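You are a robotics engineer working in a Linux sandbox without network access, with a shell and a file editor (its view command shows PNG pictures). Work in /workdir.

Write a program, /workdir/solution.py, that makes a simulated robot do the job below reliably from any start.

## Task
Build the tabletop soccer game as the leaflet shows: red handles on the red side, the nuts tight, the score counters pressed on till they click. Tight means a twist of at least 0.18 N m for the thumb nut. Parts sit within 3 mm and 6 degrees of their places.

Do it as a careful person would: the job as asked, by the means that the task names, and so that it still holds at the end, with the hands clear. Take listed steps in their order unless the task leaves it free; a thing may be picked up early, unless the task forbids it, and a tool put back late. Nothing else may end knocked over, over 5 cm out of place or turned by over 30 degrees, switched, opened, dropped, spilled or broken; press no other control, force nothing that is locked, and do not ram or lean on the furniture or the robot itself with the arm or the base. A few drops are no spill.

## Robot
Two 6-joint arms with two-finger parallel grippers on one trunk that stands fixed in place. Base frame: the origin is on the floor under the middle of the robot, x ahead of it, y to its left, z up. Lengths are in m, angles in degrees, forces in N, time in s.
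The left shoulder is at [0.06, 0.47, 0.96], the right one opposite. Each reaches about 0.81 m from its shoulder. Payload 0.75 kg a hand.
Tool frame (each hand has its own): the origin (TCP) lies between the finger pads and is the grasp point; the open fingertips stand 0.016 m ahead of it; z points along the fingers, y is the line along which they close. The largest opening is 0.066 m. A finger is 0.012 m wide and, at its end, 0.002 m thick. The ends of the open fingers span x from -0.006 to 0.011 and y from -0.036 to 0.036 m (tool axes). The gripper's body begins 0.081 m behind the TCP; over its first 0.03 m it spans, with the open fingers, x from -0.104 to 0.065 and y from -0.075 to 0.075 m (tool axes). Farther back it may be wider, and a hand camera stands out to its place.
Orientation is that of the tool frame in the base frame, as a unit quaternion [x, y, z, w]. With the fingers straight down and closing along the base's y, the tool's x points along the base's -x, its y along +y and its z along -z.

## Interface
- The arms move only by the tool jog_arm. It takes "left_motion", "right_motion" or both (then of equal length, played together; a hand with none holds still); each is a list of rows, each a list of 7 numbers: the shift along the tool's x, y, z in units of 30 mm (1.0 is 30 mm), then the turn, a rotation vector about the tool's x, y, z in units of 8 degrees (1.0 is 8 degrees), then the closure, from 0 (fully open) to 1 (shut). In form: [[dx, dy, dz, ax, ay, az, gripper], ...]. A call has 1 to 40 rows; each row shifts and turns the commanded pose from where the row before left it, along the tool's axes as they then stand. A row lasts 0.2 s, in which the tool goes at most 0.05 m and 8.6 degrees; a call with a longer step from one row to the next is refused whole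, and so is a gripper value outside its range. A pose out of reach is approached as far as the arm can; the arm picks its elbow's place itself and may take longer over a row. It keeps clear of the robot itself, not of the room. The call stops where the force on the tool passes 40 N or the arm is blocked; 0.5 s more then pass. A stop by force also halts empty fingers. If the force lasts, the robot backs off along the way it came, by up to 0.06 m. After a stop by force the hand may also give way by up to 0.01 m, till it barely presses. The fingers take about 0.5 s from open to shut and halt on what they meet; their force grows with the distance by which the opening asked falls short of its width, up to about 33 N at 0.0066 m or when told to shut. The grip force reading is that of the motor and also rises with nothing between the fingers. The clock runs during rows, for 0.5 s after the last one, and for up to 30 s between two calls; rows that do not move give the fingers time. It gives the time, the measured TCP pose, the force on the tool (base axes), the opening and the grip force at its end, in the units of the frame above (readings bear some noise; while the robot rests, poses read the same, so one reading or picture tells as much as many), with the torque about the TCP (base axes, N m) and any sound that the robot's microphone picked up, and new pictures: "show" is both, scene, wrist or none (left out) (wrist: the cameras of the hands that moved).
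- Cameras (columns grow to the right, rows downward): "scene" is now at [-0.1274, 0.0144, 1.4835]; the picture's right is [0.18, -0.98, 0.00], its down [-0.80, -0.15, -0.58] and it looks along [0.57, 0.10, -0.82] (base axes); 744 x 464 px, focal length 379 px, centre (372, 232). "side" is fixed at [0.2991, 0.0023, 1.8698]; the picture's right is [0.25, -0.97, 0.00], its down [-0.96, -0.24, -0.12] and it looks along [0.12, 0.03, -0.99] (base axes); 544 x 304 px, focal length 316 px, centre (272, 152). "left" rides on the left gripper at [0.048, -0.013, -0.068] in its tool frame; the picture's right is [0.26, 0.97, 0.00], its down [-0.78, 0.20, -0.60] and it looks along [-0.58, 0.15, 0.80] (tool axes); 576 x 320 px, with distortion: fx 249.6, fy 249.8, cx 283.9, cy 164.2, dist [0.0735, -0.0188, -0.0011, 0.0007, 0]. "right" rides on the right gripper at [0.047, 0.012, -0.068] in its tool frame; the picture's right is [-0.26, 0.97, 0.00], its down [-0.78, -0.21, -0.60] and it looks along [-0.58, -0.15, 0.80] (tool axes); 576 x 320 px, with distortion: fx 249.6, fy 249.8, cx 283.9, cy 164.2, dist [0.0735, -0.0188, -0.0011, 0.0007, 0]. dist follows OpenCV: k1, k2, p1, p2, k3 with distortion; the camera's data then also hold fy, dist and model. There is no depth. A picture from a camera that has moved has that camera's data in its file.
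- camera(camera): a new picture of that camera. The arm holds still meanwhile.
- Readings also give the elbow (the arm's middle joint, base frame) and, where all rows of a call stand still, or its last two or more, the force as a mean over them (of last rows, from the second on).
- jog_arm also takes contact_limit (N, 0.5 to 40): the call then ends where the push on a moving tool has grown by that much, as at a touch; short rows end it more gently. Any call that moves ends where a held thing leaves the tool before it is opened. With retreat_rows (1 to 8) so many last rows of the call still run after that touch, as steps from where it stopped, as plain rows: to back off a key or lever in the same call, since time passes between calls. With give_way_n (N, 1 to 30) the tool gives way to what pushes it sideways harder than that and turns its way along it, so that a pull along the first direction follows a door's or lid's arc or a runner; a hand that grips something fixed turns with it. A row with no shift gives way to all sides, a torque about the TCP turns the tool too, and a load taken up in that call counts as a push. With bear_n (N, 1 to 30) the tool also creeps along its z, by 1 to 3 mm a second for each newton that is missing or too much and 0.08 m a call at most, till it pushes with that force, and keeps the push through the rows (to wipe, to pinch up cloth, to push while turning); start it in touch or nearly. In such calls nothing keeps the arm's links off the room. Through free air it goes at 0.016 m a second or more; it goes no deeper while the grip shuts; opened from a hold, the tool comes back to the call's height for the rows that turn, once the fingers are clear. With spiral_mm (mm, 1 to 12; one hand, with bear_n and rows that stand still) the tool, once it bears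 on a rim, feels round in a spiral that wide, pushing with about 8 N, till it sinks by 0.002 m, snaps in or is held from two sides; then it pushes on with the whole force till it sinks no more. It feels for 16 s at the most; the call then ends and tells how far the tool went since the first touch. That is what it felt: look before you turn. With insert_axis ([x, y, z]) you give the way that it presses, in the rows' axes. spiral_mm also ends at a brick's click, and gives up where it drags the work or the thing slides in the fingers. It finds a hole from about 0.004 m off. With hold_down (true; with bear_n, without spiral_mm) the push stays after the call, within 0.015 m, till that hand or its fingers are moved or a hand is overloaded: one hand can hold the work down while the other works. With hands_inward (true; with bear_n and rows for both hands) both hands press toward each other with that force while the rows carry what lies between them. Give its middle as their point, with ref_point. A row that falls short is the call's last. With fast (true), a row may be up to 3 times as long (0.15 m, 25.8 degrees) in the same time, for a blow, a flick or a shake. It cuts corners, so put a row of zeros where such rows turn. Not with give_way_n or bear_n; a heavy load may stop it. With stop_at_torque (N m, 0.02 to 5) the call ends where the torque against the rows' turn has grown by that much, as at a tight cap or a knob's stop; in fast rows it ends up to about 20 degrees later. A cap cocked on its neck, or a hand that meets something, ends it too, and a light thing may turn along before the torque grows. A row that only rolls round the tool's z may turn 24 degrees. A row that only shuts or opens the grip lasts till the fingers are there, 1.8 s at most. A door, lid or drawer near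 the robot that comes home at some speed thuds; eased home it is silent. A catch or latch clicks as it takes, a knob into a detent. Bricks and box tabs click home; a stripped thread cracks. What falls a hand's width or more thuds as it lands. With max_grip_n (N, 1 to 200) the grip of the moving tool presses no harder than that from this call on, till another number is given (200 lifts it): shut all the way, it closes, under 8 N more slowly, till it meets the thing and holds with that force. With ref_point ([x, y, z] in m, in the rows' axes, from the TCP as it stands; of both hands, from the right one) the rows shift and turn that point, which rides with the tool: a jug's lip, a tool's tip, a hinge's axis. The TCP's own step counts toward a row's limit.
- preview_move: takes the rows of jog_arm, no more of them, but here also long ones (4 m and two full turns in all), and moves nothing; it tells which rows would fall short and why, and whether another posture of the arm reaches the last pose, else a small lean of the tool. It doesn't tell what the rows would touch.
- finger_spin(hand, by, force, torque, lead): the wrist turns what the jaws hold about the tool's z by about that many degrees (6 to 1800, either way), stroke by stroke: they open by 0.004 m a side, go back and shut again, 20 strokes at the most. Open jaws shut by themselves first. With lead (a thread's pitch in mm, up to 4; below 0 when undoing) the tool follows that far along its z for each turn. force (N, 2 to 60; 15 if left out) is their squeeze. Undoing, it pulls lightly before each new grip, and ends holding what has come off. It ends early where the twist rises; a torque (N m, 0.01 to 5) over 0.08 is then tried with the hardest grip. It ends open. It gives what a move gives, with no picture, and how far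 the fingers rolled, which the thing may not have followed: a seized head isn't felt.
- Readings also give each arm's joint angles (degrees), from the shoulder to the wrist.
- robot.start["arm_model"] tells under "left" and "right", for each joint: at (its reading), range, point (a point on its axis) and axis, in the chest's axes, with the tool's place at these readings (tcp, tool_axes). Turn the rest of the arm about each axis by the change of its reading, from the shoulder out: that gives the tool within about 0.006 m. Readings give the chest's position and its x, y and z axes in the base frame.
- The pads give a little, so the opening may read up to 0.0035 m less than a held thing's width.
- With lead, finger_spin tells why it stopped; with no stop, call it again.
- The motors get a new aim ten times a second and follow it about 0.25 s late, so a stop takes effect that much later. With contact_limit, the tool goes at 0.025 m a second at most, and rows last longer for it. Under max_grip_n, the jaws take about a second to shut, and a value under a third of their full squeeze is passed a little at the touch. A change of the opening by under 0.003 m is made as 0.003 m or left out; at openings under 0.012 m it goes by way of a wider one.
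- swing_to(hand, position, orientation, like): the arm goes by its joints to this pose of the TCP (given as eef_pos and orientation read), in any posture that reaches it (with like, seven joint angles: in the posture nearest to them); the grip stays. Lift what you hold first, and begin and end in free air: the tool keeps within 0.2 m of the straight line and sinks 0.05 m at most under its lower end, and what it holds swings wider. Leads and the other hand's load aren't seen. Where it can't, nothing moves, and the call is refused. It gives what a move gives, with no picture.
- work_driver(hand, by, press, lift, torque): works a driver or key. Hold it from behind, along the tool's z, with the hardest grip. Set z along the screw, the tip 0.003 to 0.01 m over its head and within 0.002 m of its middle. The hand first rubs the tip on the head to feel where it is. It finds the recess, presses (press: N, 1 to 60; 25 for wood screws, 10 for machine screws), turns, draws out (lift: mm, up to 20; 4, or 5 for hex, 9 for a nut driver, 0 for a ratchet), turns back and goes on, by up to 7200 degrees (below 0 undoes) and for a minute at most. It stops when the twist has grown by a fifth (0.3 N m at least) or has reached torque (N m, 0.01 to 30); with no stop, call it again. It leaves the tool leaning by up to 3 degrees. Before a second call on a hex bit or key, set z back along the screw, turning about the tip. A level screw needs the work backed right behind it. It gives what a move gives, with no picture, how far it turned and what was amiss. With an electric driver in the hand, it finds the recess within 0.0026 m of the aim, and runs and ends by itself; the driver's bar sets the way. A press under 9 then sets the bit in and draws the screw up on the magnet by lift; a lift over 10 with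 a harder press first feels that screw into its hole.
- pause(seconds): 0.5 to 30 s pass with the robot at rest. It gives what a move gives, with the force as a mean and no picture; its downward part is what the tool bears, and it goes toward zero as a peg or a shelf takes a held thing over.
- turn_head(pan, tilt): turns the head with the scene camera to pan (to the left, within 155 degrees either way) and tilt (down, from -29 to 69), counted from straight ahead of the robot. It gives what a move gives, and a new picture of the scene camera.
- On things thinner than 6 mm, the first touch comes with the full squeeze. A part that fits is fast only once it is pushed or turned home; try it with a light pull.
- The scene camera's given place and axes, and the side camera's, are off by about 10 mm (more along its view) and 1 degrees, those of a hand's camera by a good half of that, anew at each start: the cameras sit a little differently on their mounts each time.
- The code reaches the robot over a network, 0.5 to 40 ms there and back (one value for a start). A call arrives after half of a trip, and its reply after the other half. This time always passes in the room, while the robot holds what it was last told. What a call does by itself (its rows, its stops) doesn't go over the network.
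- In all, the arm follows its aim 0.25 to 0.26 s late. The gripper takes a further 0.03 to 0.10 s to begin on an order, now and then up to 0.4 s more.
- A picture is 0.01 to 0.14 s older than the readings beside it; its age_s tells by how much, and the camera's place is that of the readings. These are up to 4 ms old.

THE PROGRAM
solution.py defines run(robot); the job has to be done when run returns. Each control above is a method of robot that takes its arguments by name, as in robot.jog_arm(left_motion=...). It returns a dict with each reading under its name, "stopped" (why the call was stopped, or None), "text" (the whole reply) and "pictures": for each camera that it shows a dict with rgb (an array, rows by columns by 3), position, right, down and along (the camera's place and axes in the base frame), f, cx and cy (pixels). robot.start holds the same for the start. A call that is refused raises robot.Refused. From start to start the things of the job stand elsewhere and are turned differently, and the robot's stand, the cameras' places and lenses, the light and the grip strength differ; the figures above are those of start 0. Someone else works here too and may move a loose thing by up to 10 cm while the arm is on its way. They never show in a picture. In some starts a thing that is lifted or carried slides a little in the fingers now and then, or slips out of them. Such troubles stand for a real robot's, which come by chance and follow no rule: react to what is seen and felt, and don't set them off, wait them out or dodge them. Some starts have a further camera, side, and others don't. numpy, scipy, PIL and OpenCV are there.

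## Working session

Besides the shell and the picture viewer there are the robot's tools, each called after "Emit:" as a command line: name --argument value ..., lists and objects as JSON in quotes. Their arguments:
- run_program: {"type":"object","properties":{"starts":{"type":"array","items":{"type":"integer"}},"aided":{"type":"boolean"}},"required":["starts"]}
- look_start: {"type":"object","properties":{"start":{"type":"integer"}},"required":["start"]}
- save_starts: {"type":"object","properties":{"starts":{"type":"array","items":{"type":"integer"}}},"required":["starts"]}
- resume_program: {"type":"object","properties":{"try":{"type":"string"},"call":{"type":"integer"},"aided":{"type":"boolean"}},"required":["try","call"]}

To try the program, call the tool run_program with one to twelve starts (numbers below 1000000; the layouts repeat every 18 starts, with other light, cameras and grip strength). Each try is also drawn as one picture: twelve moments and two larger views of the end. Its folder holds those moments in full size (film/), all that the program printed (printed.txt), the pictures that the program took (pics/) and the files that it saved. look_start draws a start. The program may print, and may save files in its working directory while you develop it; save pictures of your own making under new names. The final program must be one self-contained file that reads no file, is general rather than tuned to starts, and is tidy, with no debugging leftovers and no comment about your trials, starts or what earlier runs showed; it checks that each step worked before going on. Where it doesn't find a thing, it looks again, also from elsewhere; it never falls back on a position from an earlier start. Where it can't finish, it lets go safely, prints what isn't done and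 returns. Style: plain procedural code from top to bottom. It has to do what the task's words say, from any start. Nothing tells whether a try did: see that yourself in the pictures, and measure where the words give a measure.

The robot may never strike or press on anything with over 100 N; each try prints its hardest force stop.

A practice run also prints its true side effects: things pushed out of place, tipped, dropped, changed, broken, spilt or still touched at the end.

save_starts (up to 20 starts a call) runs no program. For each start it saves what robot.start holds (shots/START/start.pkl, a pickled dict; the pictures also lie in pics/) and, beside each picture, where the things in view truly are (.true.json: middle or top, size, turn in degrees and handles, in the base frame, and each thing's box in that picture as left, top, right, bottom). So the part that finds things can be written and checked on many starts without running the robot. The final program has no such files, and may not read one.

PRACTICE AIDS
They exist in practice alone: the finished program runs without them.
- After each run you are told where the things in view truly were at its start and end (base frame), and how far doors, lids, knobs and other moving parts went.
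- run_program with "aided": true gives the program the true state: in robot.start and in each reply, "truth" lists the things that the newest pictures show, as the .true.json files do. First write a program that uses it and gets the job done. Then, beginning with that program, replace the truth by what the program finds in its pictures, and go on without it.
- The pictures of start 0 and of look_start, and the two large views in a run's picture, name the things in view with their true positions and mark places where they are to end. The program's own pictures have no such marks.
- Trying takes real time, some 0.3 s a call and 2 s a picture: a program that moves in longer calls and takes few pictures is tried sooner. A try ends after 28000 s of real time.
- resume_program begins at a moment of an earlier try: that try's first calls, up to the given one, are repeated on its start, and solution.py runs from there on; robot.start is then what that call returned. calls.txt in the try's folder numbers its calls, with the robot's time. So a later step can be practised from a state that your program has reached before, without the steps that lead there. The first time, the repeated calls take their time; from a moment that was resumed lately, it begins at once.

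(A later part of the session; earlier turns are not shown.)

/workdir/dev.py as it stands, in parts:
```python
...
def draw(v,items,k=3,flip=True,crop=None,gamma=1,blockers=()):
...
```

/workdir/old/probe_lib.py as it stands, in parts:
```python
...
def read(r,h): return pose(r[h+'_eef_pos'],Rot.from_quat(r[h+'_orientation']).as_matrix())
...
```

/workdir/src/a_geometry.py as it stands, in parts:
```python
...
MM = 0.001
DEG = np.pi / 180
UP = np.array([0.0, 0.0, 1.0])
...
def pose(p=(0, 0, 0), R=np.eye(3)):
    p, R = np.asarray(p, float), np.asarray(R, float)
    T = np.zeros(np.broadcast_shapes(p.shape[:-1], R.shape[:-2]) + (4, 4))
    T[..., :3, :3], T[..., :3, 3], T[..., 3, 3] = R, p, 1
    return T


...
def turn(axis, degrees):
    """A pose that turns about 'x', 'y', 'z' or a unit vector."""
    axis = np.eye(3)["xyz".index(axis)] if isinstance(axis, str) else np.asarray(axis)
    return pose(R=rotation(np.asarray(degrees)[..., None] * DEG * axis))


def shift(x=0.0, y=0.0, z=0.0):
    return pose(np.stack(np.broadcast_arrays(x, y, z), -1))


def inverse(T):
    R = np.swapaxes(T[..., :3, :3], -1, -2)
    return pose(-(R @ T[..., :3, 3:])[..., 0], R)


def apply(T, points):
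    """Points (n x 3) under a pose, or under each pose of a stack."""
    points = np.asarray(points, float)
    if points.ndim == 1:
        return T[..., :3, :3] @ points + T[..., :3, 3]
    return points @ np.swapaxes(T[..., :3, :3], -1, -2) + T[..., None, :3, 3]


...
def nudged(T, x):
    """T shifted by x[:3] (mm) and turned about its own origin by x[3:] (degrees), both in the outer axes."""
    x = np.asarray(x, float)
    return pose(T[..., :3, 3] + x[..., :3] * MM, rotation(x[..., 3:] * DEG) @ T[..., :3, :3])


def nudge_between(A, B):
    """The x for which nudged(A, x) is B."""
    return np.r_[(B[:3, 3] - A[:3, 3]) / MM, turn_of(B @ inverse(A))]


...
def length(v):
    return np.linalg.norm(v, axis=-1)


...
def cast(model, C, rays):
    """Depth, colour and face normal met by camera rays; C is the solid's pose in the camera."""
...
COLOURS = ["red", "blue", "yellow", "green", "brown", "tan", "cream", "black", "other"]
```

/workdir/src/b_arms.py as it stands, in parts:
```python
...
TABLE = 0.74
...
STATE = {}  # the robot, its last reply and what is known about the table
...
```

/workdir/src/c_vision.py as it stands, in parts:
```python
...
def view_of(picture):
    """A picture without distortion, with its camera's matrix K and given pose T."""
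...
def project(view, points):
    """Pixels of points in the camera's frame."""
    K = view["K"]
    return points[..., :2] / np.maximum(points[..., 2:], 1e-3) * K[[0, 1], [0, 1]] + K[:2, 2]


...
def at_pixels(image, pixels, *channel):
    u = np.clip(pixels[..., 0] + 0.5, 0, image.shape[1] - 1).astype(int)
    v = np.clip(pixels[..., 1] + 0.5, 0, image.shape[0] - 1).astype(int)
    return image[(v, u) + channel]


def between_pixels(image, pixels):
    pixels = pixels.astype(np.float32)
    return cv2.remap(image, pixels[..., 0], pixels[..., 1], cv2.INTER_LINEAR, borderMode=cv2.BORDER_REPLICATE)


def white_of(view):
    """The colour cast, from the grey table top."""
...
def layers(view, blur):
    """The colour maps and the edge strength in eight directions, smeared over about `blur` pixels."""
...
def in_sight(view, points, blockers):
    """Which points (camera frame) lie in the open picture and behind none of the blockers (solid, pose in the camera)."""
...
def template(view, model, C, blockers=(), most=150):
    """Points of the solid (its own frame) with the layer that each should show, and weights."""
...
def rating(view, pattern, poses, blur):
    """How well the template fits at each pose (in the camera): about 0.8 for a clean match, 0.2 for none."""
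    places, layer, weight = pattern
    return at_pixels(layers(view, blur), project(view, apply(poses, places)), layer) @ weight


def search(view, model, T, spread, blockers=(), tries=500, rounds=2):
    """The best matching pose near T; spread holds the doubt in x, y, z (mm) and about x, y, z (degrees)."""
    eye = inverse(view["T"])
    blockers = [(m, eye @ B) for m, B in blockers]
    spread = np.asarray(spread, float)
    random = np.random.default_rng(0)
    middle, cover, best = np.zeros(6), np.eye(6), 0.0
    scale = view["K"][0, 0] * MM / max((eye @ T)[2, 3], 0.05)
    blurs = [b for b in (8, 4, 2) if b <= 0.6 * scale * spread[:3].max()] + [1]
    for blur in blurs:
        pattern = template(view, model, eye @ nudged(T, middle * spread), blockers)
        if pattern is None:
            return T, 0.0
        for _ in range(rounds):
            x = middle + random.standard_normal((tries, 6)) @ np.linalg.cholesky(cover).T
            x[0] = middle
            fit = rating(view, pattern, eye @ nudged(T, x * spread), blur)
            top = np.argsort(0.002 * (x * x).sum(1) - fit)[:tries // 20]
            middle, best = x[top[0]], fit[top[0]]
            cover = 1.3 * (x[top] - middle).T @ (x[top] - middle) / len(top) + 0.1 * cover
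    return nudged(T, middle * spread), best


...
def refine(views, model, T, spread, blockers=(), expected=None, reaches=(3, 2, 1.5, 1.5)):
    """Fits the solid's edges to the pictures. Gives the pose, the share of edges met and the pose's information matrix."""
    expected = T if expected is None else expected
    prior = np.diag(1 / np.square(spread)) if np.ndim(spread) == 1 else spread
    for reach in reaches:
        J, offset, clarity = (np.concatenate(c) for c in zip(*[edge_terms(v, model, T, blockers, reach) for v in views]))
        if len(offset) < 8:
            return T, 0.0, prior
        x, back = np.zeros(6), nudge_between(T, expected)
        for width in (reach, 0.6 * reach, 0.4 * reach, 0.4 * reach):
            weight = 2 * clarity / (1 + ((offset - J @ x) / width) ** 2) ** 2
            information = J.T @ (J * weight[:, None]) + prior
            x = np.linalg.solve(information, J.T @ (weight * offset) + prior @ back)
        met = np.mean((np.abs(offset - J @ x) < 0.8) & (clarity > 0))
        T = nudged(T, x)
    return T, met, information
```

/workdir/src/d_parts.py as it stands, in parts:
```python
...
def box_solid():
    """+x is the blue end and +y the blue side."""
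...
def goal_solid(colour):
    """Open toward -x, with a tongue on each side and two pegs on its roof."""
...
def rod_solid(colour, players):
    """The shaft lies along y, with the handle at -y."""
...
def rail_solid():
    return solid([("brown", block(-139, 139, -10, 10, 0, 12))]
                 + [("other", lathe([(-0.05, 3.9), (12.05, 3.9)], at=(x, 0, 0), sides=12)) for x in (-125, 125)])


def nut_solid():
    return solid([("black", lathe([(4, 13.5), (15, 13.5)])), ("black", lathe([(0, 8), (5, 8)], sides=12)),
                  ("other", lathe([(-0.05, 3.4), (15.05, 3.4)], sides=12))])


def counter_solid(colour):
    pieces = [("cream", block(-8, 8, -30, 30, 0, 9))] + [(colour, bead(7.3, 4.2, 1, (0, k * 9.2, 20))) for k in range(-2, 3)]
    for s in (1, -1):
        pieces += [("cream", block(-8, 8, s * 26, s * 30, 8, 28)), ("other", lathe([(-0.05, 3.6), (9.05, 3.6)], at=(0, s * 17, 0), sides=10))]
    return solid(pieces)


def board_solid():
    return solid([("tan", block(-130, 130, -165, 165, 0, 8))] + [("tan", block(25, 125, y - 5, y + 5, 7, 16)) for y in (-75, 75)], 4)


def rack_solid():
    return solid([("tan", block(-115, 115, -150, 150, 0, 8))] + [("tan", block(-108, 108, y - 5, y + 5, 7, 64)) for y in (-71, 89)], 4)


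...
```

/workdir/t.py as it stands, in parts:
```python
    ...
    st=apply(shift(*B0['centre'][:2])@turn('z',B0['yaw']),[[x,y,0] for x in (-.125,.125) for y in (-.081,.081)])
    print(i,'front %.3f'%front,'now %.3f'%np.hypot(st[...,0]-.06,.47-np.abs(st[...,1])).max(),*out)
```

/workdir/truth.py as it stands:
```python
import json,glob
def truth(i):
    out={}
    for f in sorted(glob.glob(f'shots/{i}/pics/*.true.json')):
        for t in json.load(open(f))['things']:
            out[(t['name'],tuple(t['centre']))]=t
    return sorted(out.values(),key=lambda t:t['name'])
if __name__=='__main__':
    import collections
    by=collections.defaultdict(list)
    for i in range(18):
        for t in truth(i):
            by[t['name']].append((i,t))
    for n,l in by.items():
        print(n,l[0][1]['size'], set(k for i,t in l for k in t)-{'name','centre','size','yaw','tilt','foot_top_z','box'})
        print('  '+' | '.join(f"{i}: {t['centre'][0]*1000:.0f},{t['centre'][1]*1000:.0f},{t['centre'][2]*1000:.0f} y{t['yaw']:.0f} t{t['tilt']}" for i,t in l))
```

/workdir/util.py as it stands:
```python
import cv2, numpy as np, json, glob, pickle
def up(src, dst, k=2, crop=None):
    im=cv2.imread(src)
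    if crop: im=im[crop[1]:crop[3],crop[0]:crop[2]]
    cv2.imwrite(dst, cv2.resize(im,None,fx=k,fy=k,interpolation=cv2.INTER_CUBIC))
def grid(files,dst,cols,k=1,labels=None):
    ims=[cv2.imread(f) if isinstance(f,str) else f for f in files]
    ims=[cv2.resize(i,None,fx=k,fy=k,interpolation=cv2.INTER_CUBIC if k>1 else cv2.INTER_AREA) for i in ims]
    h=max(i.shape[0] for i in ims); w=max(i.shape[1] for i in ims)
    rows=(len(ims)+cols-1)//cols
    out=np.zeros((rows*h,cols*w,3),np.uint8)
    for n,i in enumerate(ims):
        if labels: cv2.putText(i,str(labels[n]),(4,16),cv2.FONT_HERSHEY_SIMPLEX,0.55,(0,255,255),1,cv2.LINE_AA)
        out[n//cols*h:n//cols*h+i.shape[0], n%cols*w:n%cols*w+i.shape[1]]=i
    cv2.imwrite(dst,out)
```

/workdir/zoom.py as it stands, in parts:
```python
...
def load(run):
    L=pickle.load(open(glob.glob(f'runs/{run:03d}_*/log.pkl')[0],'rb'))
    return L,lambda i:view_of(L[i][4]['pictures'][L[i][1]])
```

Emit:
run_program --starts '[9,10,11,12,13,14,15,16,17]' --aided true

```text
start 9: the program ran to its end; ended at 11 s after 5 calls; force stops 0; side effects: none; picture: runs/011_start9/film.png
truly, at the start (base frame, m): soccer game box middle [0.515, 0.13, 0.784], turned -96.0 degrees; red keeper rod middle [0.559, 0.434, 0.787], turned -81.0 degrees; blue striker rod middle [0.543, 0.539, 0.787], turned -81.0 degrees; red striker rod middle [0.567, 0.379, 0.787], turned -81.0 degrees; blue keeper rod middle [0.551, 0.485, 0.787], turned -81.0 degrees; red goal middle [0.66, -0.176, 0.783], turned 83.0 degrees; top rail middle [0.535, -0.248, 0.762], turned 0.0 degrees; blue goal middle [0.529, -0.174, 0.783], turned -90.0 degrees; top rail middle [0.553, -0.338, 0.757], turned 15.0 degrees; red score counter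 middle [0.364, -0.113, 0.754], turned 169.0 degrees; thumb nut middle [0.658, -0.076, 0.755], turned 40.0 degrees; thumb nut middle [0.61, -0.097, 0.755], turned -90.0 degrees; blue score counter middle [0.432, -0.146, 0.756], turned 43.0 degrees; thumb nut middle [0.55, -0.097, 0.755], turned -90.0 degrees; thumb nut middle [0.494, -0.086, 0.755], turned 5.0 degrees; soccer parts board middle [0.535, -0.2, 0.748], turned -90.0 degrees
truly, at the end (base frame, m): soccer game box middle [0.515, 0.13, 0.784], turned -96.0 degrees; red keeper rod middle [0.559, 0.434, 0.787], turned -81.0 degrees; blue striker rod middle [0.543, 0.539, 0.787], turned -81.0 degrees; red striker rod middle [0.567, 0.379, 0.787], turned -81.0 degrees; blue keeper rod middle [0.551, 0.485, 0.787], turned -81.0 degrees; red goal middle [0.66, -0.176, 0.783], turned 83.0 degrees; top rail middle [0.535, -0.248, 0.762], turned 0.0 degrees; blue goal middle [0.529, -0.174, 0.783], turned -90.0 degrees; top rail middle [0.553, -0.338, 0.757], turned 15.0 degrees; red score counter middle [0.364, -0.113, 0.754], turned 169.0 degrees; thumb nut middle [0.658, -0.076, 0.755], turned 40.0 degrees; thumb nut middle [0.61, -0.097, 0.755], turned -90.0 degrees; blue score counter middle [0.432, -0.146, 0.756], turned 43.0 degrees; thumb nut middle [0.55, -0.097, 0.755], turned -90.0 degrees; thumb nut middle [0.494, -0.086, 0.755], turned 5.0 degrees; rod rack middle [0.558, 0.46, 0.772], turned -81.0 degrees
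/workdir/runs/011_start9 True 2

start 10: the program ran to its end; ended at 10 s after 5 calls; force stops 0; side effects: none; picture: runs/011_start10/film.png
truly, at the start (base frame, m): soccer game box middle [0.543, 0.033, 0.784], turned -99.0 degrees; red keeper rod middle [0.511, 0.326, 0.787], turned -91.0 degrees; blue striker rod middle [0.596, 0.476, 0.774], turned -63.0 degrees; red striker rod middle [0.51, 0.271, 0.787], turned -91.0 degrees; blue keeper rod middle [0.512, 0.378, 0.787], turned -91.0 degrees; red goal middle [0.643, -0.274, 0.783], turned -90.0 degrees; top rail middle [0.535, -0.348, 0.762], turned 0.0 degrees; blue goal middle [0.505, -0.28, 0.783], turned 137.0 degrees; top rail middle [0.535, -0.402, 0.762], turned 0.0 degrees; red score counter middle [0.422, -0.194, 0.756], turned -85.0 degrees; thumb nut middle [0.706, -0.22, 0.752], turned -15.0 degrees; thumb nut middle [0.603, -0.204, 0.755], turned -135.0 degrees; blue score counter middle [0.372, -0.254, 0.756], turned 175.0 degrees; thumb nut middle [0.363, -0.342, 0.751], turned -78.0 degrees; thumb nut middle [0.482, -0.202, 0.755], turned 158.0 degrees; soccer parts board middle [0.535, -0.3, 0.748], turned -90.0 degrees
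truly, at the end (base frame, m): soccer game box middle [0.543, 0.033, 0.784], turned -99.0 degrees; red keeper rod middle [0.511, 0.326, 0.787], turned -91.0 degrees; blue striker rod middle [0.596, 0.476, 0.774], turned -63.0 degrees; red striker rod middle [0.51, 0.271, 0.787], turned -91.0 degrees; blue keeper rod middle [0.512, 0.378, 0.787], turned -91.0 degrees; red goal middle [0.643, -0.274, 0.783], turned -90.0 degrees; top rail middle [0.535, -0.348, 0.762], turned 0.0 degrees; blue goal middle [0.505, -0.28, 0.783], turned 137.0 degrees; top rail middle [0.535, -0.402, 0.762], turned 0.0 degrees; red score counter middle [0.422, -0.194, 0.756], turned -85.0 degrees; thumb nut middle [0.706, -0.22, 0.752], turned -15.0 degrees; thumb nut middle [0.603, -0.204, 0.755], turned -135.0 degrees; blue score counter middle [0.372, -0.254, 0.756], turned 175.0 degrees; thumb nut middle [0.363, -0.342, 0.751], turned -78.0 degrees; thumb nut middle [0.482, -0.202, 0.755], turned 158.0 degrees; rod rack middle [0.515, 0.352, 0.772], turned -91.0 degrees
/workdir/runs/011_start10 True 2

start 11: the program ran to its end; ended at 11 s after 5 calls; force stops 0; side effects: none; picture: runs/011_start11/film.png
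truly, at the start (base frame, m): soccer game box middle [0.469, 0.032, 0.784], turned -176.0 degrees; red keeper rod middle [0.512, 0.32, 0.787], turned -91.0 degrees; blue striker rod middle [0.513, 0.427, 0.787], turned -91.0 degrees; red striker rod middle [0.511, 0.265, 0.787], turned -91.0 degrees; blue keeper rod middle [0.512, 0.372, 0.787], turned -91.0 degrees; red goal middle [0.592, -0.268, 0.783], turned -89.0 degrees; top rail middle [0.595, -0.338, 0.76], turned 177.0 degrees; blue goal middle [0.478, -0.27, 0.783], turned -89.0 degrees; top rail middle [0.437, -0.419, 0.76], turned -9.0 degrees; red score counter middle [0.376, -0.167, 0.756], turned 109.0 degrees; thumb nut middle [0.618, -0.191, 0.755], turned -89.0 degrees; thumb nut middle [0.311, -0.188, 0.752], turned 81.0 degrees; blue score counter middle [0.363, -0.257, 0.756], turned -35.0 degrees; thumb nut middle [0.498, -0.193, 0.755], turned -89.0 degrees; thumb nut middle [0.56, -0.212, 0.755], turned 161.0 degrees; soccer parts board middle [0.485, -0.296, 0.748], turned -89.0 degrees
truly, at the end (base frame, m): soccer game box middle [0.469, 0.032, 0.784], turned -176.0 degrees; red keeper rod middle [0.512, 0.32, 0.787], turned -91.0 degrees; blue striker rod middle [0.513, 0.427, 0.787], turned -91.0 degrees; red striker rod middle [0.511, 0.265, 0.787], turned -91.0 degrees; blue keeper rod middle [0.512, 0.372, 0.787], turned -91.0 degrees; red goal middle [0.592, -0.268, 0.783], turned -89.0 degrees; top rail middle [0.595, -0.338, 0.76], turned 177.0 degrees; blue goal middle [0.478, -0.27, 0.783], turned -89.0 degrees; top rail middle [0.437, -0.419, 0.76], turned -9.0 degrees; red score counter middle [0.376, -0.167, 0.756], turned 109.0 degrees; thumb nut middle [0.618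, -0.191, 0.755], turned -89.0 degrees; thumb nut middle [0.311, -0.188, 0.752], turned 81.0 degrees; blue score counter middle [0.363, -0.257, 0.756], turned -35.0 degrees; thumb nut middle [0.498, -0.193, 0.755], turned -89.0 degrees; thumb nut middle [0.56, -0.212, 0.755], turned 161.0 degrees; rod rack middle [0.515, 0.346, 0.772], turned -91.0 degrees
/workdir/runs/011_start11 True 2

start 12: the program ran to its end; ended at 11 s after 5 calls; force stops 0; side effects: none; picture: runs/011_start12/film.png
truly, at the start (base frame, m): soccer game box middle [0.483, 0.064, 0.784], turned 9.0 degrees; red keeper rod middle [0.494, 0.347, 0.787], turned -95.0 degrees; blue striker rod middle [0.502, 0.453, 0.787], turned -95.0 degrees; red striker rod middle [0.489, 0.292, 0.787], turned -95.0 degrees; blue keeper rod middle [0.498, 0.398, 0.787], turned -95.0 degrees; red goal middle [0.59, -0.241, 0.783], turned -84.0 degrees; top rail middle [0.49, -0.325, 0.762], turned 6.0 degrees; blue goal middle [0.499, -0.249, 0.783], turned -9.0 degrees; top rail middle [0.495, -0.379, 0.762], turned 6.0 degrees; red score counter middle [0.335, -0.181, 0.756], turned 127.0 degrees; thumb nut middle [0.609, -0.162, 0.755], turned -84.0 degrees; thumb nut middle [0.469, -0.168, 0.755], turned -103.0 degrees; blue score counter middle [0.315, -0.283, 0.755], turned -174.0 degrees; thumb nut middle [0.44, -0.247, 0.755], turned -2.0 degrees; thumb nut middle [0.374, -0.283, 0.755], turned -33.0 degrees; rod rack middle [0.499, 0.372, 0.772], turned -95.0 degrees
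truly, at the end (base frame, m): soccer game box middle [0.483, 0.064, 0.784], turned 9.0 degrees; red keeper rod middle [0.494, 0.347, 0.787], turned -95.0 degrees; blue striker rod middle [0.502, 0.453, 0.787], turned -95.0 degrees; red striker rod middle [0.489, 0.292, 0.787], turned -95.0 degrees; blue keeper rod middle [0.498, 0.398, 0.787], turned -95.0 degrees; red goal middle [0.59, -0.241, 0.783], turned -84.0 degrees; top rail middle [0.49, -0.325, 0.762], turned 6.0 degrees; blue goal middle [0.499, -0.249, 0.783], turned -9.0 degrees; top rail middle [0.495, -0.379, 0.762], turned 6.0 degrees; red score counter middle [0.335, -0.181, 0.756], turned 127.0 degrees; thumb nut middle [0.609, -0.162, 0.755], turned -84.0 degrees; thumb nut middle [0.469, -0.168, 0.755], turned -103.0 degrees; blue score counter middle [0.315, -0.283, 0.755], turned -174.0 degrees; thumb nut middle [0.44, -0.247, 0.755], turned -2.0 degrees; thumb nut middle [0.374, -0.283, 0.755], turned -33.0 degrees; rod rack middle [0.499, 0.372, 0.772], turned -95.0 degrees
/workdir/runs/011_start12 True 2

start 13: the program ran to its end; ended at 10 s after 5 calls; force stops 0; side effects: none; picture: runs/011_start13/film.png
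truly, at the start (base frame, m): soccer game box middle [0.533, 0.122, 0.784], turned -145.0 degrees; red keeper rod middle [0.498, 0.4, 0.787], turned -90.0 degrees; blue striker rod middle [0.498, 0.507, 0.787], turned -90.0 degrees; red striker rod middle [0.498, 0.345, 0.787], turned -90.0 degrees; blue keeper rod middle [0.498, 0.452, 0.787], turned -90.0 degrees; red goal middle [0.645, -0.207, 0.783], turned 35.0 degrees; top rail middle [0.472, -0.292, 0.762], turned -1.0 degrees; blue goal middle [0.529, -0.224, 0.783], turned -90.0 degrees; top rail middle [0.556, -0.357, 0.762], turned 4.0 degrees; red score counter middle [0.366, -0.145, 0.755], turned 163.0 degrees; thumb nut middle [0.693, -0.113, 0.752], turned 27.0 degrees; thumb nut middle [0.536, -0.155, 0.755], turned -14.0 degrees; blue score counter middle [0.415, -0.222, 0.762], turned -90.0 degrees; thumb nut middle [0.434, -0.185, 0.755], turned 7.0 degrees; thumb nut middle [0.641, -0.311, 0.755], turned 92.0 degrees; soccer parts board middle [0.535, -0.25, 0.748], turned -90.0 degrees
truly, at the end (base frame, m): soccer game box middle [0.533, 0.122, 0.784], turned -145.0 degrees; red keeper rod middle [0.498, 0.4, 0.787], turned -90.0 degrees; blue striker rod middle [0.498, 0.507, 0.787], turned -90.0 degrees; red striker rod middle [0.498, 0.345, 0.787], turned -90.0 degrees; blue keeper rod middle [0.498, 0.452, 0.787], turned -90.0 degrees; red goal middle [0.645, -0.207, 0.783], turned 35.0 degrees; top rail middle [0.472, -0.292, 0.762], turned -1.0 degrees; blue goal middle [0.529, -0.224, 0.783], turned -90.0 degrees; top rail middle [0.556, -0.357, 0.762], turned 4.0 degrees; red score counter middle [0.366, -0.145, 0.755], turned 163.0 degrees; thumb nut middle [0.693, -0.113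, 0.752], turned 27.0 degrees; thumb nut middle [0.536, -0.155, 0.755], turned -14.0 degrees; blue score counter middle [0.415, -0.222, 0.762], turned -90.0 degrees; thumb nut middle [0.434, -0.185, 0.755], turned 7.0 degrees; thumb nut middle [0.641, -0.311, 0.755], turned 92.0 degrees; rod rack middle [0.501, 0.426, 0.772], turned -90.0 degrees
/workdir/runs/011_start13 True 2

start 14: the program ran to its end; ended at 10 s after 5 calls; force stops 0; side effects: none; picture: runs/011_start14/film.png
truly, at the start (base frame, m): soccer game box middle [0.445, 0.08, 0.784], turned -90.0 degrees; red keeper rod middle [0.413, 0.375, 0.787], turned -99.0 degrees; blue striker rod middle [0.43, 0.48, 0.787], turned -99.0 degrees; red striker rod middle [0.404, 0.32, 0.787], turned -99.0 degrees; blue keeper rod middle [0.421, 0.426, 0.787], turned -99.0 degrees; red goal middle [0.533, -0.221, 0.783], turned -18.0 degrees; top rail middle [0.435, -0.298, 0.762], turned 0.0 degrees; blue goal middle [0.429, -0.226, 0.783], turned 99.0 degrees; top rail middle [0.435, -0.352, 0.762], turned 0.0 degrees; red score counter middle [0.351, -0.126, 0.756], turned 101.0 degrees; thumb nut middle [0.57, -0.147, 0.755], turned -90.0 degrees; thumb nut middle [0.51, -0.147, 0.755], turned -90.0 degrees; blue score counter middle [0.291, -0.231, 0.756], turned -7.0 degrees; thumb nut middle [0.61, -0.303, 0.749], turned -121.0 degrees; thumb nut middle [0.335, -0.195, 0.755], turned -98.0 degrees; soccer parts board middle [0.435, -0.25, 0.748], turned -90.0 degrees
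truly, at the end (base frame, m): soccer game box middle [0.445, 0.08, 0.784], turned -90.0 degrees; red keeper rod middle [0.413, 0.375, 0.787], turned -99.0 degrees; blue striker rod middle [0.43, 0.48, 0.787], turned -99.0 degrees; red striker rod middle [0.404, 0.32, 0.787], turned -99.0 degrees; blue keeper rod middle [0.421, 0.426, 0.787], turned -99.0 degrees; red goal middle [0.533, -0.221, 0.783], turned -18.0 degrees; top rail middle [0.435, -0.298, 0.762], turned 0.0 degrees; blue goal middle [0.429, -0.226, 0.783], turned 99.0 degrees; top rail middle [0.435, -0.352, 0.762], turned 0.0 degrees; red score counter middle [0.351, -0.126, 0.756], turned 101.0 degrees; thumb nut middle [0.57, -0.147, 0.755], turned -90.0 degrees; thumb nut middle [0.51, -0.147, 0.755], turned -90.0 degrees; blue score counter middle [0.291, -0.231, 0.756], turned -7.0 degrees; thumb nut middle [0.61, -0.303, 0.749], turned -121.0 degrees; thumb nut middle [0.335, -0.195, 0.755], turned -98.0 degrees; rod rack middle [0.42, 0.4, 0.772], turned -99.0 degrees
/workdir/runs/011_start14 True 2

start 15: the program ran to its end; ended at 10 s after 5 calls; force stops 0; side effects: none; picture: runs/011_start15/film.png
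truly, at the start (base frame, m): soccer game box middle [0.487, -0.002, 0.784], turned -168.0 degrees; red keeper rod middle [0.469, 0.339, 0.787], turned -99.0 degrees; blue striker rod middle [0.486, 0.445, 0.787], turned -99.0 degrees; red striker rod middle [0.415, 0.252, 0.753], turned 85.0 degrees; blue keeper rod middle [0.477, 0.39, 0.787], turned -99.0 degrees; red goal middle [0.621, -0.299, 0.783], turned -82.0 degrees; top rail middle [0.485, -0.348, 0.762], turned 0.0 degrees; blue goal middle [0.486, -0.266, 0.783], turned 43.0 degrees; top rail middle [0.485, -0.402, 0.762], turned 0.0 degrees; red score counter middle [0.317, -0.238, 0.755], turned -160.0 degrees; thumb nut middle [0.641, -0.203, 0.755], turned 37.0 degrees; thumb nut middle [0.56, -0.197, 0.755], turned -90.0 degrees; blue score counter middle [0.374, -0.307, 0.756], turned 101.0 degrees; thumb nut middle [0.384, -0.176, 0.755], turned -166.0 degrees; thumb nut middle [0.404, -0.23, 0.755], turned 3.0 degrees; soccer parts board middle [0.485, -0.3, 0.748], turned -90.0 degrees
truly, at the end (base frame, m): soccer game box middle [0.487, -0.002, 0.784], turned -168.0 degrees; red keeper rod middle [0.469, 0.339, 0.787], turned -99.0 degrees; blue striker rod middle [0.486, 0.445, 0.787], turned -99.0 degrees; red striker rod middle [0.415, 0.252, 0.753], turned 85.0 degrees; blue keeper rod middle [0.477, 0.39, 0.787], turned -99.0 degrees; red goal middle [0.621, -0.299, 0.783], turned -82.0 degrees; top rail middle [0.485, -0.348, 0.762], turned 0.0 degrees; blue goal middle [0.486, -0.266, 0.783], turned 43.0 degrees; top rail middle [0.485, -0.402, 0.762], turned 0.0 degrees; red score counter middle [0.317, -0.238, 0.755], turned -160.0 degrees; thumb nut middle [0.641, -0.203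, 0.755], turned 37.0 degrees; thumb nut middle [0.56, -0.197, 0.755], turned -90.0 degrees; blue score counter middle [0.374, -0.307, 0.756], turned 101.0 degrees; thumb nut middle [0.384, -0.176, 0.755], turned -166.0 degrees; thumb nut middle [0.404, -0.23, 0.755], turned 3.0 degrees; rod rack middle [0.476, 0.364, 0.772], turned -99.0 degrees
/workdir/runs/011_start15 True 2

start 16: the program ran to its end; ended at 11 s after 5 calls; force stops 0; side effects: none; picture: runs/011_start16/film.png
truly, at the start (base frame, m): soccer game box middle [0.417, 0.079, 0.784], turned 173.0 degrees; red keeper rod middle [0.463, 0.406, 0.787], turned -89.0 degrees; blue striker rod middle [0.46, 0.512, 0.787], turned -89.0 degrees; red striker rod middle [0.464, 0.351, 0.787], turned -89.0 degrees; blue keeper rod middle [0.461, 0.457, 0.787], turned -89.0 degrees; red goal middle [0.54, -0.222, 0.783], turned -79.0 degrees; top rail middle [0.481, -0.31, 0.762], turned -162.0 degrees; blue goal middle [0.428, -0.243, 0.783], turned -79.0 degrees; top rail middle [0.537, -0.356, 0.762], turned 12.0 degrees; red score counter middle [0.367, -0.172, 0.756], turned -38.0 degrees; thumb nut middle [0.35, -0.279, 0.755], turned 102.0 degrees; thumb nut middle [0.539, -0.133, 0.755], turned 131.0 degrees; blue score counter middle [0.289, -0.245, 0.756], turned -164.0 degrees; thumb nut middle [0.447, -0.174, 0.755], turned -20.0 degrees; thumb nut middle [0.272, -0.323, 0.751], turned -122.0 degrees; soccer parts board middle [0.438, -0.268, 0.748], turned -79.0 degrees
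truly, at the end (base frame, m): soccer game box middle [0.417, 0.079, 0.784], turned 173.0 degrees; red keeper rod middle [0.463, 0.406, 0.787], turned -89.0 degrees; blue striker rod middle [0.46, 0.512, 0.787], turned -89.0 degrees; red striker rod middle [0.464, 0.351, 0.787], turned -89.0 degrees; blue keeper rod middle [0.461, 0.457, 0.787], turned -89.0 degrees; red goal middle [0.54, -0.222, 0.783], turned -79.0 degrees; top rail middle [0.481, -0.31, 0.762], turned -162.0 degrees; blue goal middle [0.428, -0.243, 0.783], turned -79.0 degrees; top rail middle [0.537, -0.356, 0.762], turned 12.0 degrees; red score counter middle [0.367, -0.172, 0.756], turned -38.0 degrees; thumb nut middle [0.35, -0.279, 0.755], turned 102.0 degrees; thumb nut middle [0.539, -0.133, 0.755], turned 131.0 degrees; blue score counter middle [0.289, -0.245, 0.756], turned -164.0 degrees; thumb nut middle [0.447, -0.174, 0.755], turned -20.0 degrees; thumb nut middle [0.272, -0.323, 0.751], turned -122.0 degrees; rod rack middle [0.466, 0.432, 0.772], turned -89.0 degrees
/workdir/runs/011_start16 True 2

start 17: the program ran to its end; ended at 10 s after 5 calls; force stops 0; side effects: none; picture: runs/011_start17/film.png
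truly, at the start (base frame, m): soccer game box middle [0.557, 0.076, 0.784], turned -91.0 degrees; red keeper rod middle [0.525, 0.378, 0.787], turned -98.0 degrees; blue striker rod middle [0.54, 0.484, 0.787], turned -98.0 degrees; red striker rod middle [0.517, 0.324, 0.787], turned -98.0 degrees; blue keeper rod middle [0.532, 0.429, 0.787], turned -98.0 degrees; red goal middle [0.614, -0.217, 0.783], turned -6.0 degrees; top rail middle [0.539, -0.298, 0.762], turned 2.0 degrees; blue goal middle [0.531, -0.224, 0.783], turned -88.0 degrees; top rail middle [0.585, -0.366, 0.762], turned 6.0 degrees; red score counter middle [0.417, -0.119, 0.754], turned 114.0 degrees; thumb nut middle [0.681, -0.25, 0.755], turned -132.0 degrees; thumb nut middle [0.678, -0.108, 0.752], turned 97.0 degrees; blue score counter middle [0.377, -0.258, 0.756], turned -177.0 degrees; thumb nut middle [0.697, -0.165, 0.755], turned -18.0 degrees; thumb nut middle [0.586, -0.141, 0.755], turned -4.0 degrees
truly, at the end (base frame, m): soccer game box middle [0.557, 0.076, 0.784], turned -91.0 degrees; red keeper rod middle [0.525, 0.378, 0.787], turned -98.0 degrees; blue striker rod middle [0.54, 0.484, 0.787], turned -98.0 degrees; red striker rod middle [0.517, 0.324, 0.787], turned -98.0 degrees; blue keeper rod middle [0.532, 0.429, 0.787], turned -98.0 degrees; red goal middle [0.614, -0.217, 0.783], turned -6.0 degrees; top rail middle [0.539, -0.298, 0.762], turned 2.0 degrees; blue goal middle [0.531, -0.224, 0.783], turned -88.0 degrees; top rail middle [0.585, -0.366, 0.762], turned 6.0 degrees; red score counter middle [0.417, -0.119, 0.754], turned 114.0 degrees; thumb nut middle [0.681, -0.25, 0.755], turned -132.0 degrees; thumb nut middle [0.678, -0.108, 0.752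], turned 97.0 degrees; blue score counter middle [0.377, -0.258, 0.756], turned -177.0 degrees; thumb nut middle [0.697, -0.165, 0.755], turned -18.0 degrees; thumb nut middle [0.586, -0.141, 0.755], turned -4.0 degrees; rod rack middle [0.532, 0.403, 0.772], turned -98.0 degrees
/workdir/runs/011_start17 True 2
```

```bash
cd /workdir && ls runs | tail -20 | tr '\n' ' '
python3 - <<'EOF'
from dev import *
ims=[]
for i in range(18):
    L=pickle.load(open(glob.glob(f'runs/01[01]_start{i}/log.pkl')[0],'rb')); v=view_of(L[0][4]['pictures']['scene'])
    X,Y=np.meshgrid(np.arange(.82,.18,-.0025),np.arange(.75,-.55,-.0025),indexing='ij')
    uv=project(v,apply(inverse(v['T']),np.c_[X.ravel(),Y.ravel(),0*X.ravel()+.745])).reshape(X.shape+(2,))
    if i in (0,2,5,6,9,12,13,15,16): ims.append(between_pixels(v['rgb'],uv)[:,:,::-1].astype(np.uint8).copy())
grid(ims,'v/a.png',3)
EOF
```

```text
008_start14 009_start14 010_start0 010_start1 010_start2 010_start3 010_start4 010_start5 010_start6 010_start7 010_start8 011_start10 011_start11 011_start12 011_start13 011_start14 011_start15 011_start16 011_start17 011_start9 
```

View /workdir/v/a.png

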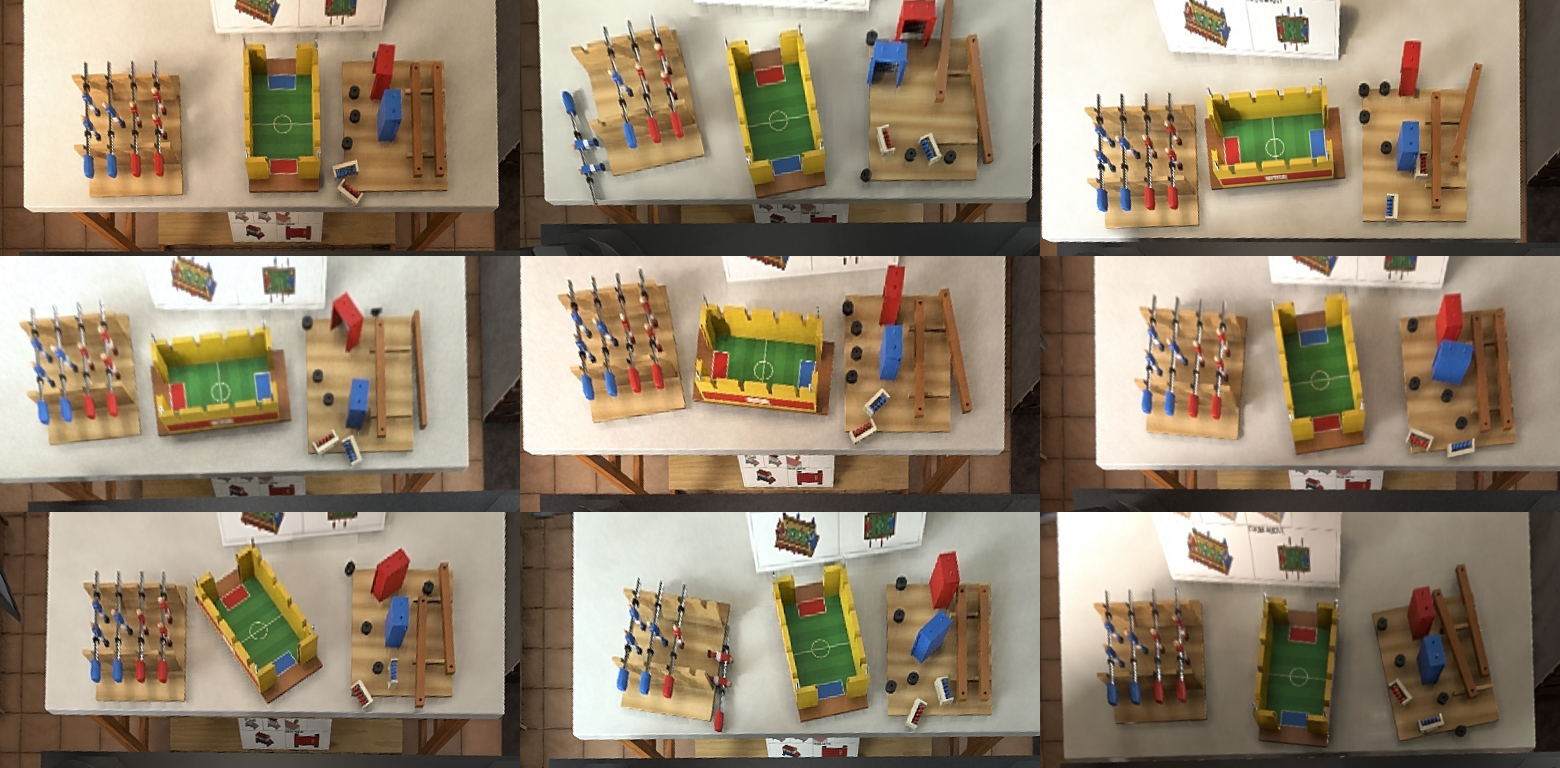

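```bash
cd /workdir && rm -f v/*.png && cat >> src/d_parts.py <<'EOF'


def resting(model, turns):
    """The poses in which the solid, turned in these ways, lies on the plane z = 0."""
    return [shift(z=-apply(R, np.vstack(model["corners"]))[:, 2].min()) @ R for R in turns]


THINGS = {}


def add_thing(name, kind, model, colour, anchor, grain, rests, **more):
    """A thing shows `colour` at its point `anchor`, and is searched for on a grid of `grain` mm. T is its pose, once seen."""
    corners = np.vstack(model["corners"])
    THINGS[name] = dict(name=name, kind=kind, model=model, colour=COLOURS.index(colour), anchor=np.array(anchor) * MM, grain=grain,
                        rests=rests, corners=corners, middle=(corners.min(0) + corners.max(0)) / 2, T=None, fitted=False, **more)


def list_things():
    THINGS.clear()
    level = np.eye(4)
    add_thing("box", "box", box_solid(), "green", (0, 0, 8), 12, [level])
    add_thing("board", "tray", board_solid(), "tan", (0, 0, 8), 14, [level])
    add_thing("rack", "tray", rack_solid(), "tan", (0, -110, 8), 14, [level])
    for colour in ("red", "blue"):
        model = goal_solid(colour)
        add_thing(colour + " goal", "goal", model, colour, (19, 0, 61), 6,
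                  resting(model, [level, turn("y", 90), turn("y", -90), turn("x", 86), turn("x", -86)]))
    for role, players in (("striker", (-30, 30)), ("keeper", (0,))):
        for colour in ("red", "blue"):
            model = rod_solid(colour, players)
            add_thing("%s %s rod" % (colour, role), "rod", model, colour, (0, -130, 0), 6,
                      [shift(z=50 * MM)] + resting(model, [turn("x", 14), turn("y", 90), turn("y", -90)]))
    for number in (1, 2):
        model = rail_solid()
        add_thing("rail %d" % number, "rail", model, "brown", (0, 0, 6), 6, resting(model, [level, turn("x", 90)]))
    for colour in ("red", "blue"):
        model = counter_solid(colour)
        add_thing(colour + " counter", "counter", model, colour, (0, 0, 20), 4, resting(model, [level, turn("y", 90), turn("y", 180)]))
    for number in (1, 2, 3, 4):
        model = nut_solid()
        add_thing("nut %d" % number, "nut", model, "black", (0, 0, 9), 4, resting(model, [turn("y", a) for a in (0, 42, 90, 180)]))


def middle_of(thing, T=None):
    return apply(thing["T"] if T is None else T, thing["middle"])


def others(*but):
    """The things whose places on the table are known."""
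    return [thing for thing in THINGS.values() if thing["T"] is not None and not any(thing is b for b in but)]


def blockers(*but):
    return [(thing["model"], thing["T"]) for thing in others(*but)]


def doubt(thing, T, mm):
    """A spread for the thing's pose (a matrix): shifts, and turns about its own axes, that move it by about `mm`."""
    radii = np.array([length(np.delete(thing["corners"] - thing["middle"], k, 1)).max() for k in range(3)])
    spread = np.eye(6) * mm
    spread[3:, 3:] = T[:3, :3] * np.minimum(mm * MM / radii / DEG, 20)
    return spread


# ---------------------------------------------------------------- a map of heights over the table

CELL = 2 * MM
MAP_CORNER, MAP_SIZE = np.array([0.1, -0.8]), (400, 850)


def cells_of(points):
    index = np.rint((points[..., :2] - MAP_CORNER) / CELL).astype(int)
    return index[..., 0].clip(0, MAP_SIZE[0] - 1), index[..., 1].clip(0, MAP_SIZE[1] - 1)


def heights_of(things):
    heights = np.full(MAP_SIZE, TABLE, np.float32)
    for thing in things:
        if thing.get("mapped") is not thing["T"]:
            i, j = cells_of(apply(thing["T"], thing["corners"]))
            patch = np.s_[i.min():i.max() + 1, j.min():j.max() + 1]
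            spots = MAP_CORNER + CELL * np.moveaxis(np.mgrid[patch], 0, -1)
            above = np.r_[middle_of(thing)[:2], TABLE + 20]
            rays = np.c_[(spots.reshape(-1, 2) - above[:2]) / 20, -np.ones(spots[..., 0].size)]
            depth = cast(thing["model"], shift(*-above) @ thing["T"], rays)[0]
            thing.update(mapped=thing["T"], patch=patch, top=(above[2] - depth).reshape(spots.shape[:2]))
        heights[thing["patch"]] = np.maximum(heights[thing["patch"]], thing["top"])
    return heights


def widened(heights, mm):
    size = 2 * round(mm * MM / CELL) + 1
    return cv2.dilate(heights, cv2.getStructuringElement(cv2.MORPH_ELLIPSE, (size, size)))


def fixtures():
    return [thing for thing in others() if thing["fitted"] or thing["kind"] in ("box", "tray")]
EOF
cat > src/e_seeing.py <<'EOF'


# ---------------------------------------------------------------- finding things

def nearest_blur(pixels):
    return min((1, 2, 4, 8), key=lambda blur: abs(np.log(blur / pixels)))


def guesses(view, thing, spots):
    """Rough poses at which the thing might rest with its anchor over one of the spots, best first."""
    eye, grain = inverse(view["T"]), thing["grain"] * MM
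    hiding = [(model, eye @ T) for model, T in blockers(thing)]
    distance = np.median(apply(eye, spots)[:, 2])
    blur = nearest_blur(0.7 * grain * view["K"][0, 0] / distance)
    coloured = layers(view, blur)[..., thing["colour"]]
    if thing["kind"] == "tray":
        coloured = cv2.dilate(coloured, np.ones((6 * blur, 6 * blur)))
    found = []
    for rest in thing["rests"]:
        anchor = apply(rest, thing["anchor"])
        seeds = spots + UP * anchor[2]
        seeds = seeds[at_pixels(coloured, project(view, apply(eye, seeds))) > 0.2]
        seeds = seeds[in_sight(view, apply(eye, seeds + UP * 3 * MM), hiding if thing["kind"] != "tray" else ())]
        radius = length(apply(rest, thing["corners"])[:, :2] - anchor[:2]).max()
        count = int(np.ceil(30 * DEG * radius / (1.5 * grain)))
        fine_turns = (np.arange(count) - (count - 1) / 2) * 30 / count
        regions = np.floor(seeds[:, :2] / (0.3 * distance)) @ [1, 1000]
        for region in np.unique(regions):
            group = seeds[regions == region]
            for yaw in range(0, 360, 30):
                about = turn("z", yaw) @ shift(*-anchor) @ rest
                pattern = template(view, thing["model"], eye @ pose(group.mean(0)) @ about, most=50)
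                if pattern is not None:
                    poses = (pose(group)[:, None] @ turn("z", fine_turns) @ about).reshape(-1, 4, 4)
                    fit = rating(view, pattern, eye @ poses, blur)
                    found.append((fit.max(), poses[fit.argmax()]))
    return [T for _, T in sorted(found, key=lambda item: -item[0])]


def find(view, thing, near=None, within=0.04):
    """The pose at which the thing fits the picture best, anywhere on the table or near a point, and how well it fits."""
    grain = thing["grain"] * MM
    if near is None:
        spots = np.mgrid[STATE["front"]:STATE["front"] + 0.5:grain, -0.6:0.8:grain, :1].reshape(3, -1).T
    else:
        spots = np.mgrid[-within:within:grain, -within:within:grain, :1].reshape(3, -1).T + near
    spots[:, 2] = heights_of([other for other in fixtures() if other is not thing])[cells_of(spots)]
    tried, best = [], (None, 0.0)
    for T in guesses(view, thing, spots):
        outline_points = apply(T, thing["corners"])
        if all(np.abs(outline_points - before).max() > 2.5 * grain for before in tried):
            tried.append(outline_points)
            result = search(view, thing["model"], T, doubt(thing, T, 0.7 * thing["grain"]), blockers(thing), tries=300)
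            best = max(best, result, key=lambda item: item[1])
            if len(tried) == 8:
                break
    return best


def front_edge(view):
    """The x of the table's near edge: where the bright top and its rim give way to the dark below."""
    spots = np.moveaxis(np.mgrid[0.12:0.5:MM, -0.35:0.5:5 * MM, TABLE:TABLE + 1], 0, -1)[:, :, 0]
    grey = np.median(between_pixels(view["rgb"], project(view, apply(inverse(view["T"]), spots))).min(2), 1)
    return spots[np.argmax(grey[20:] - grey[:-20]) + 10, 0, 0]
EOF
python3 - <<'EOF'
import re
s=open('/workdir/src/c_vision.py').read()
s=s.replace('''    """The best matching pose near T; spread holds the doubt in x, y, z (mm) and about x, y, z (degrees)."""''','''    """The best matching pose near T; the matrix `spread` turns unit noise into nudges."""''')
s=s.replace('''    spread = np.asarray(spread, float)
    random''','''    random''')
s=s.replace("0.6 * scale * spread[:3].max()","0.6 * scale * spread[0, 0]").replace("nudged(T, middle * spread)","nudged(T, spread @ middle)").replace("nudged(T, x * spread)","nudged(T, x @ spread.T)")
s=s.replace("prior = np.diag(1 / np.square(spread)) if np.ndim(spread) == 1 else spread","prior = np.linalg.inv(spread @ spread.T)")
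open('/workdir/src/c_vision.py','w').write(s)
EOF
cat > t_survey.py <<'EOF'
from dev import *
from truth import truth
NAME={'box':'soccer game box','board':'soccer parts board','rack':'rod rack'}
def tname(t): return NAME.get(t['name']) or {'rail':'top rail','nut':'thumb nut'}.get(t['kind']) or t['name'].replace('counter','score counter')
ims=[]
for i in map(int,sys.argv[1:]):
    L=pickle.load(open(glob.glob(f'runs/01[01]_start{i}/log.pkl')[0],'rb')); r=L[0][4]; v=view_of(r['pictures']['scene']); v['white']=white_of(v)
    TR=truth(i)+r['truth']
    list_things(); STATE['front']=front_edge(v); t0=time.time(); out=[]
    for t in THINGS.values():
        t1=time.time(); T,s=find(v,t)
        if T is None: out.append(t['name']+' NONE'); continue
        if t['name']=='box':
            b=[x for x in TR if x['name']==tname(t)][0]; B=shift(*b['centre'][:2],TABLE)@turn('z',b['yaw'])
            T,met,_=refine([v],t['model'],T,np.diag([12,12,12,1,1,1.]),expected=B)
            print('box',nudge_between(B,T),met); v['T']=B@inverse(T)@v['T']; T=B; STATE['front']=front_edge(v)
        if s>.4: t['T']=T
        c=[np.array(x['centre']) for x in TR if x['name']==tname(t)]
        d=min(length((middle_of(t,T)-x)[:2]) for x in c)*1000 if c else -1
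        out.append('%s %.2f/%.0f%s'%(''.join(w[:3] if k==0 else w[0] for k,w in enumerate(t['name'].split())),s,d,'!!' if d>15 else ''))
    print(i,'front %.3f'%STATE['front'],'%.0fs'%(time.time()-t0),' '.join(out),flush=True)
    c=project(v,apply(inverse(v['T']),[.48,.08,.77]))
    ims.append(draw(v,blockers(),3,flip=False,crop=(c[0]-240,c[1]-90,c[0]+240,c[1]+90)))
grid(ims[:4],'v/a%s.png'%sys.argv[1],1)
EOF
OMP_NUM_THREADS=1 python3 t_survey.py 0 2 & OMP_NUM_THREADS=1 python3 t_survey.py 6 15; wait
```

```text
box [-20.51  14.54  -4.99   0.56   0.64   0.04] 0.8787061994609164
0 front 0.322 52s box 0.72/0 boa 0.71/2 rac 0.71/3 redg 0.71/3 blug 0.81/3 redsr 0.40/4 blusr 0.45/10 redkr 0.42/4 blukr 0.49/7 rai1 0.74/11 rai2 0.68/7 redc 0.52/1 bluc 0.49/1 nut1 0.70/2 nut2 0.70/4 nut3 0.62/5 nut4 0.62/0
box [ 1.83  4.61  3.18 -0.47 -0.54  1.31] 0.8501945525291829
6 front 0.274 58s box 0.63/0 boa 0.67/4 rac 0.67/1 redg 0.69/4 blug 0.77/7 redsr 0.44/1115!! blusr 0.41/2 redkr 0.46/1176!! blukr 0.43/2 rai1 0.62/3 rai2 0.60/7 redc 0.48/6 bluc 0.51/2 nut1 0.56/12 nut2 0.54/454!! nut3 0.54/430!! nut4 0.58/433!!
box [-6.26  1.65 -5.56 -0.23  0.53  0.16] 0.8796791443850267
15 front 0.271 53s box 0.70/0 boa 0.66/2 rac 0.66/5 redg 0.79/6 blug 0.79/3 redsr 0.47/2 blusr 0.44/6 redkr 0.44/45!! blukr 0.48/50!! rai1 0.70/3 rai2 0.64/4 redc 0.60/1 bluc 0.57/5 nut1 0.69/1 nut2 0.68/2 nut3 0.68/3 nut4 0.67/3
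box [35.46  1.57 25.28  0.05 -1.44 -0.19] 0.8247126436781609
2 front 0.274 63s box 0.71/0 boa 0.68/-1 rac 0.71/5 redg 0.74/40!! blug 0.80/34!! redsr 0.41/1028!! blusr 0.48/4 redkr 0.40/7 blukr 0.45/7 rai1 0.59/13 rai2 0.60/7 redc 0.59/6 bluc 0.52/8 nut1 0.71/4 nut2 0.71/106!! nut3 0.70/5 nut4 0.73/6
```

```bash
cd /workdir && python3 -c "
from util import *
a=cv2.imread('v/a6.png'); b=cv2.imread('v/a0.png')
cv2.imwrite('v/b.png',np.vstack([a[:540],b[540:]]))"
```

```text
(no output)
```

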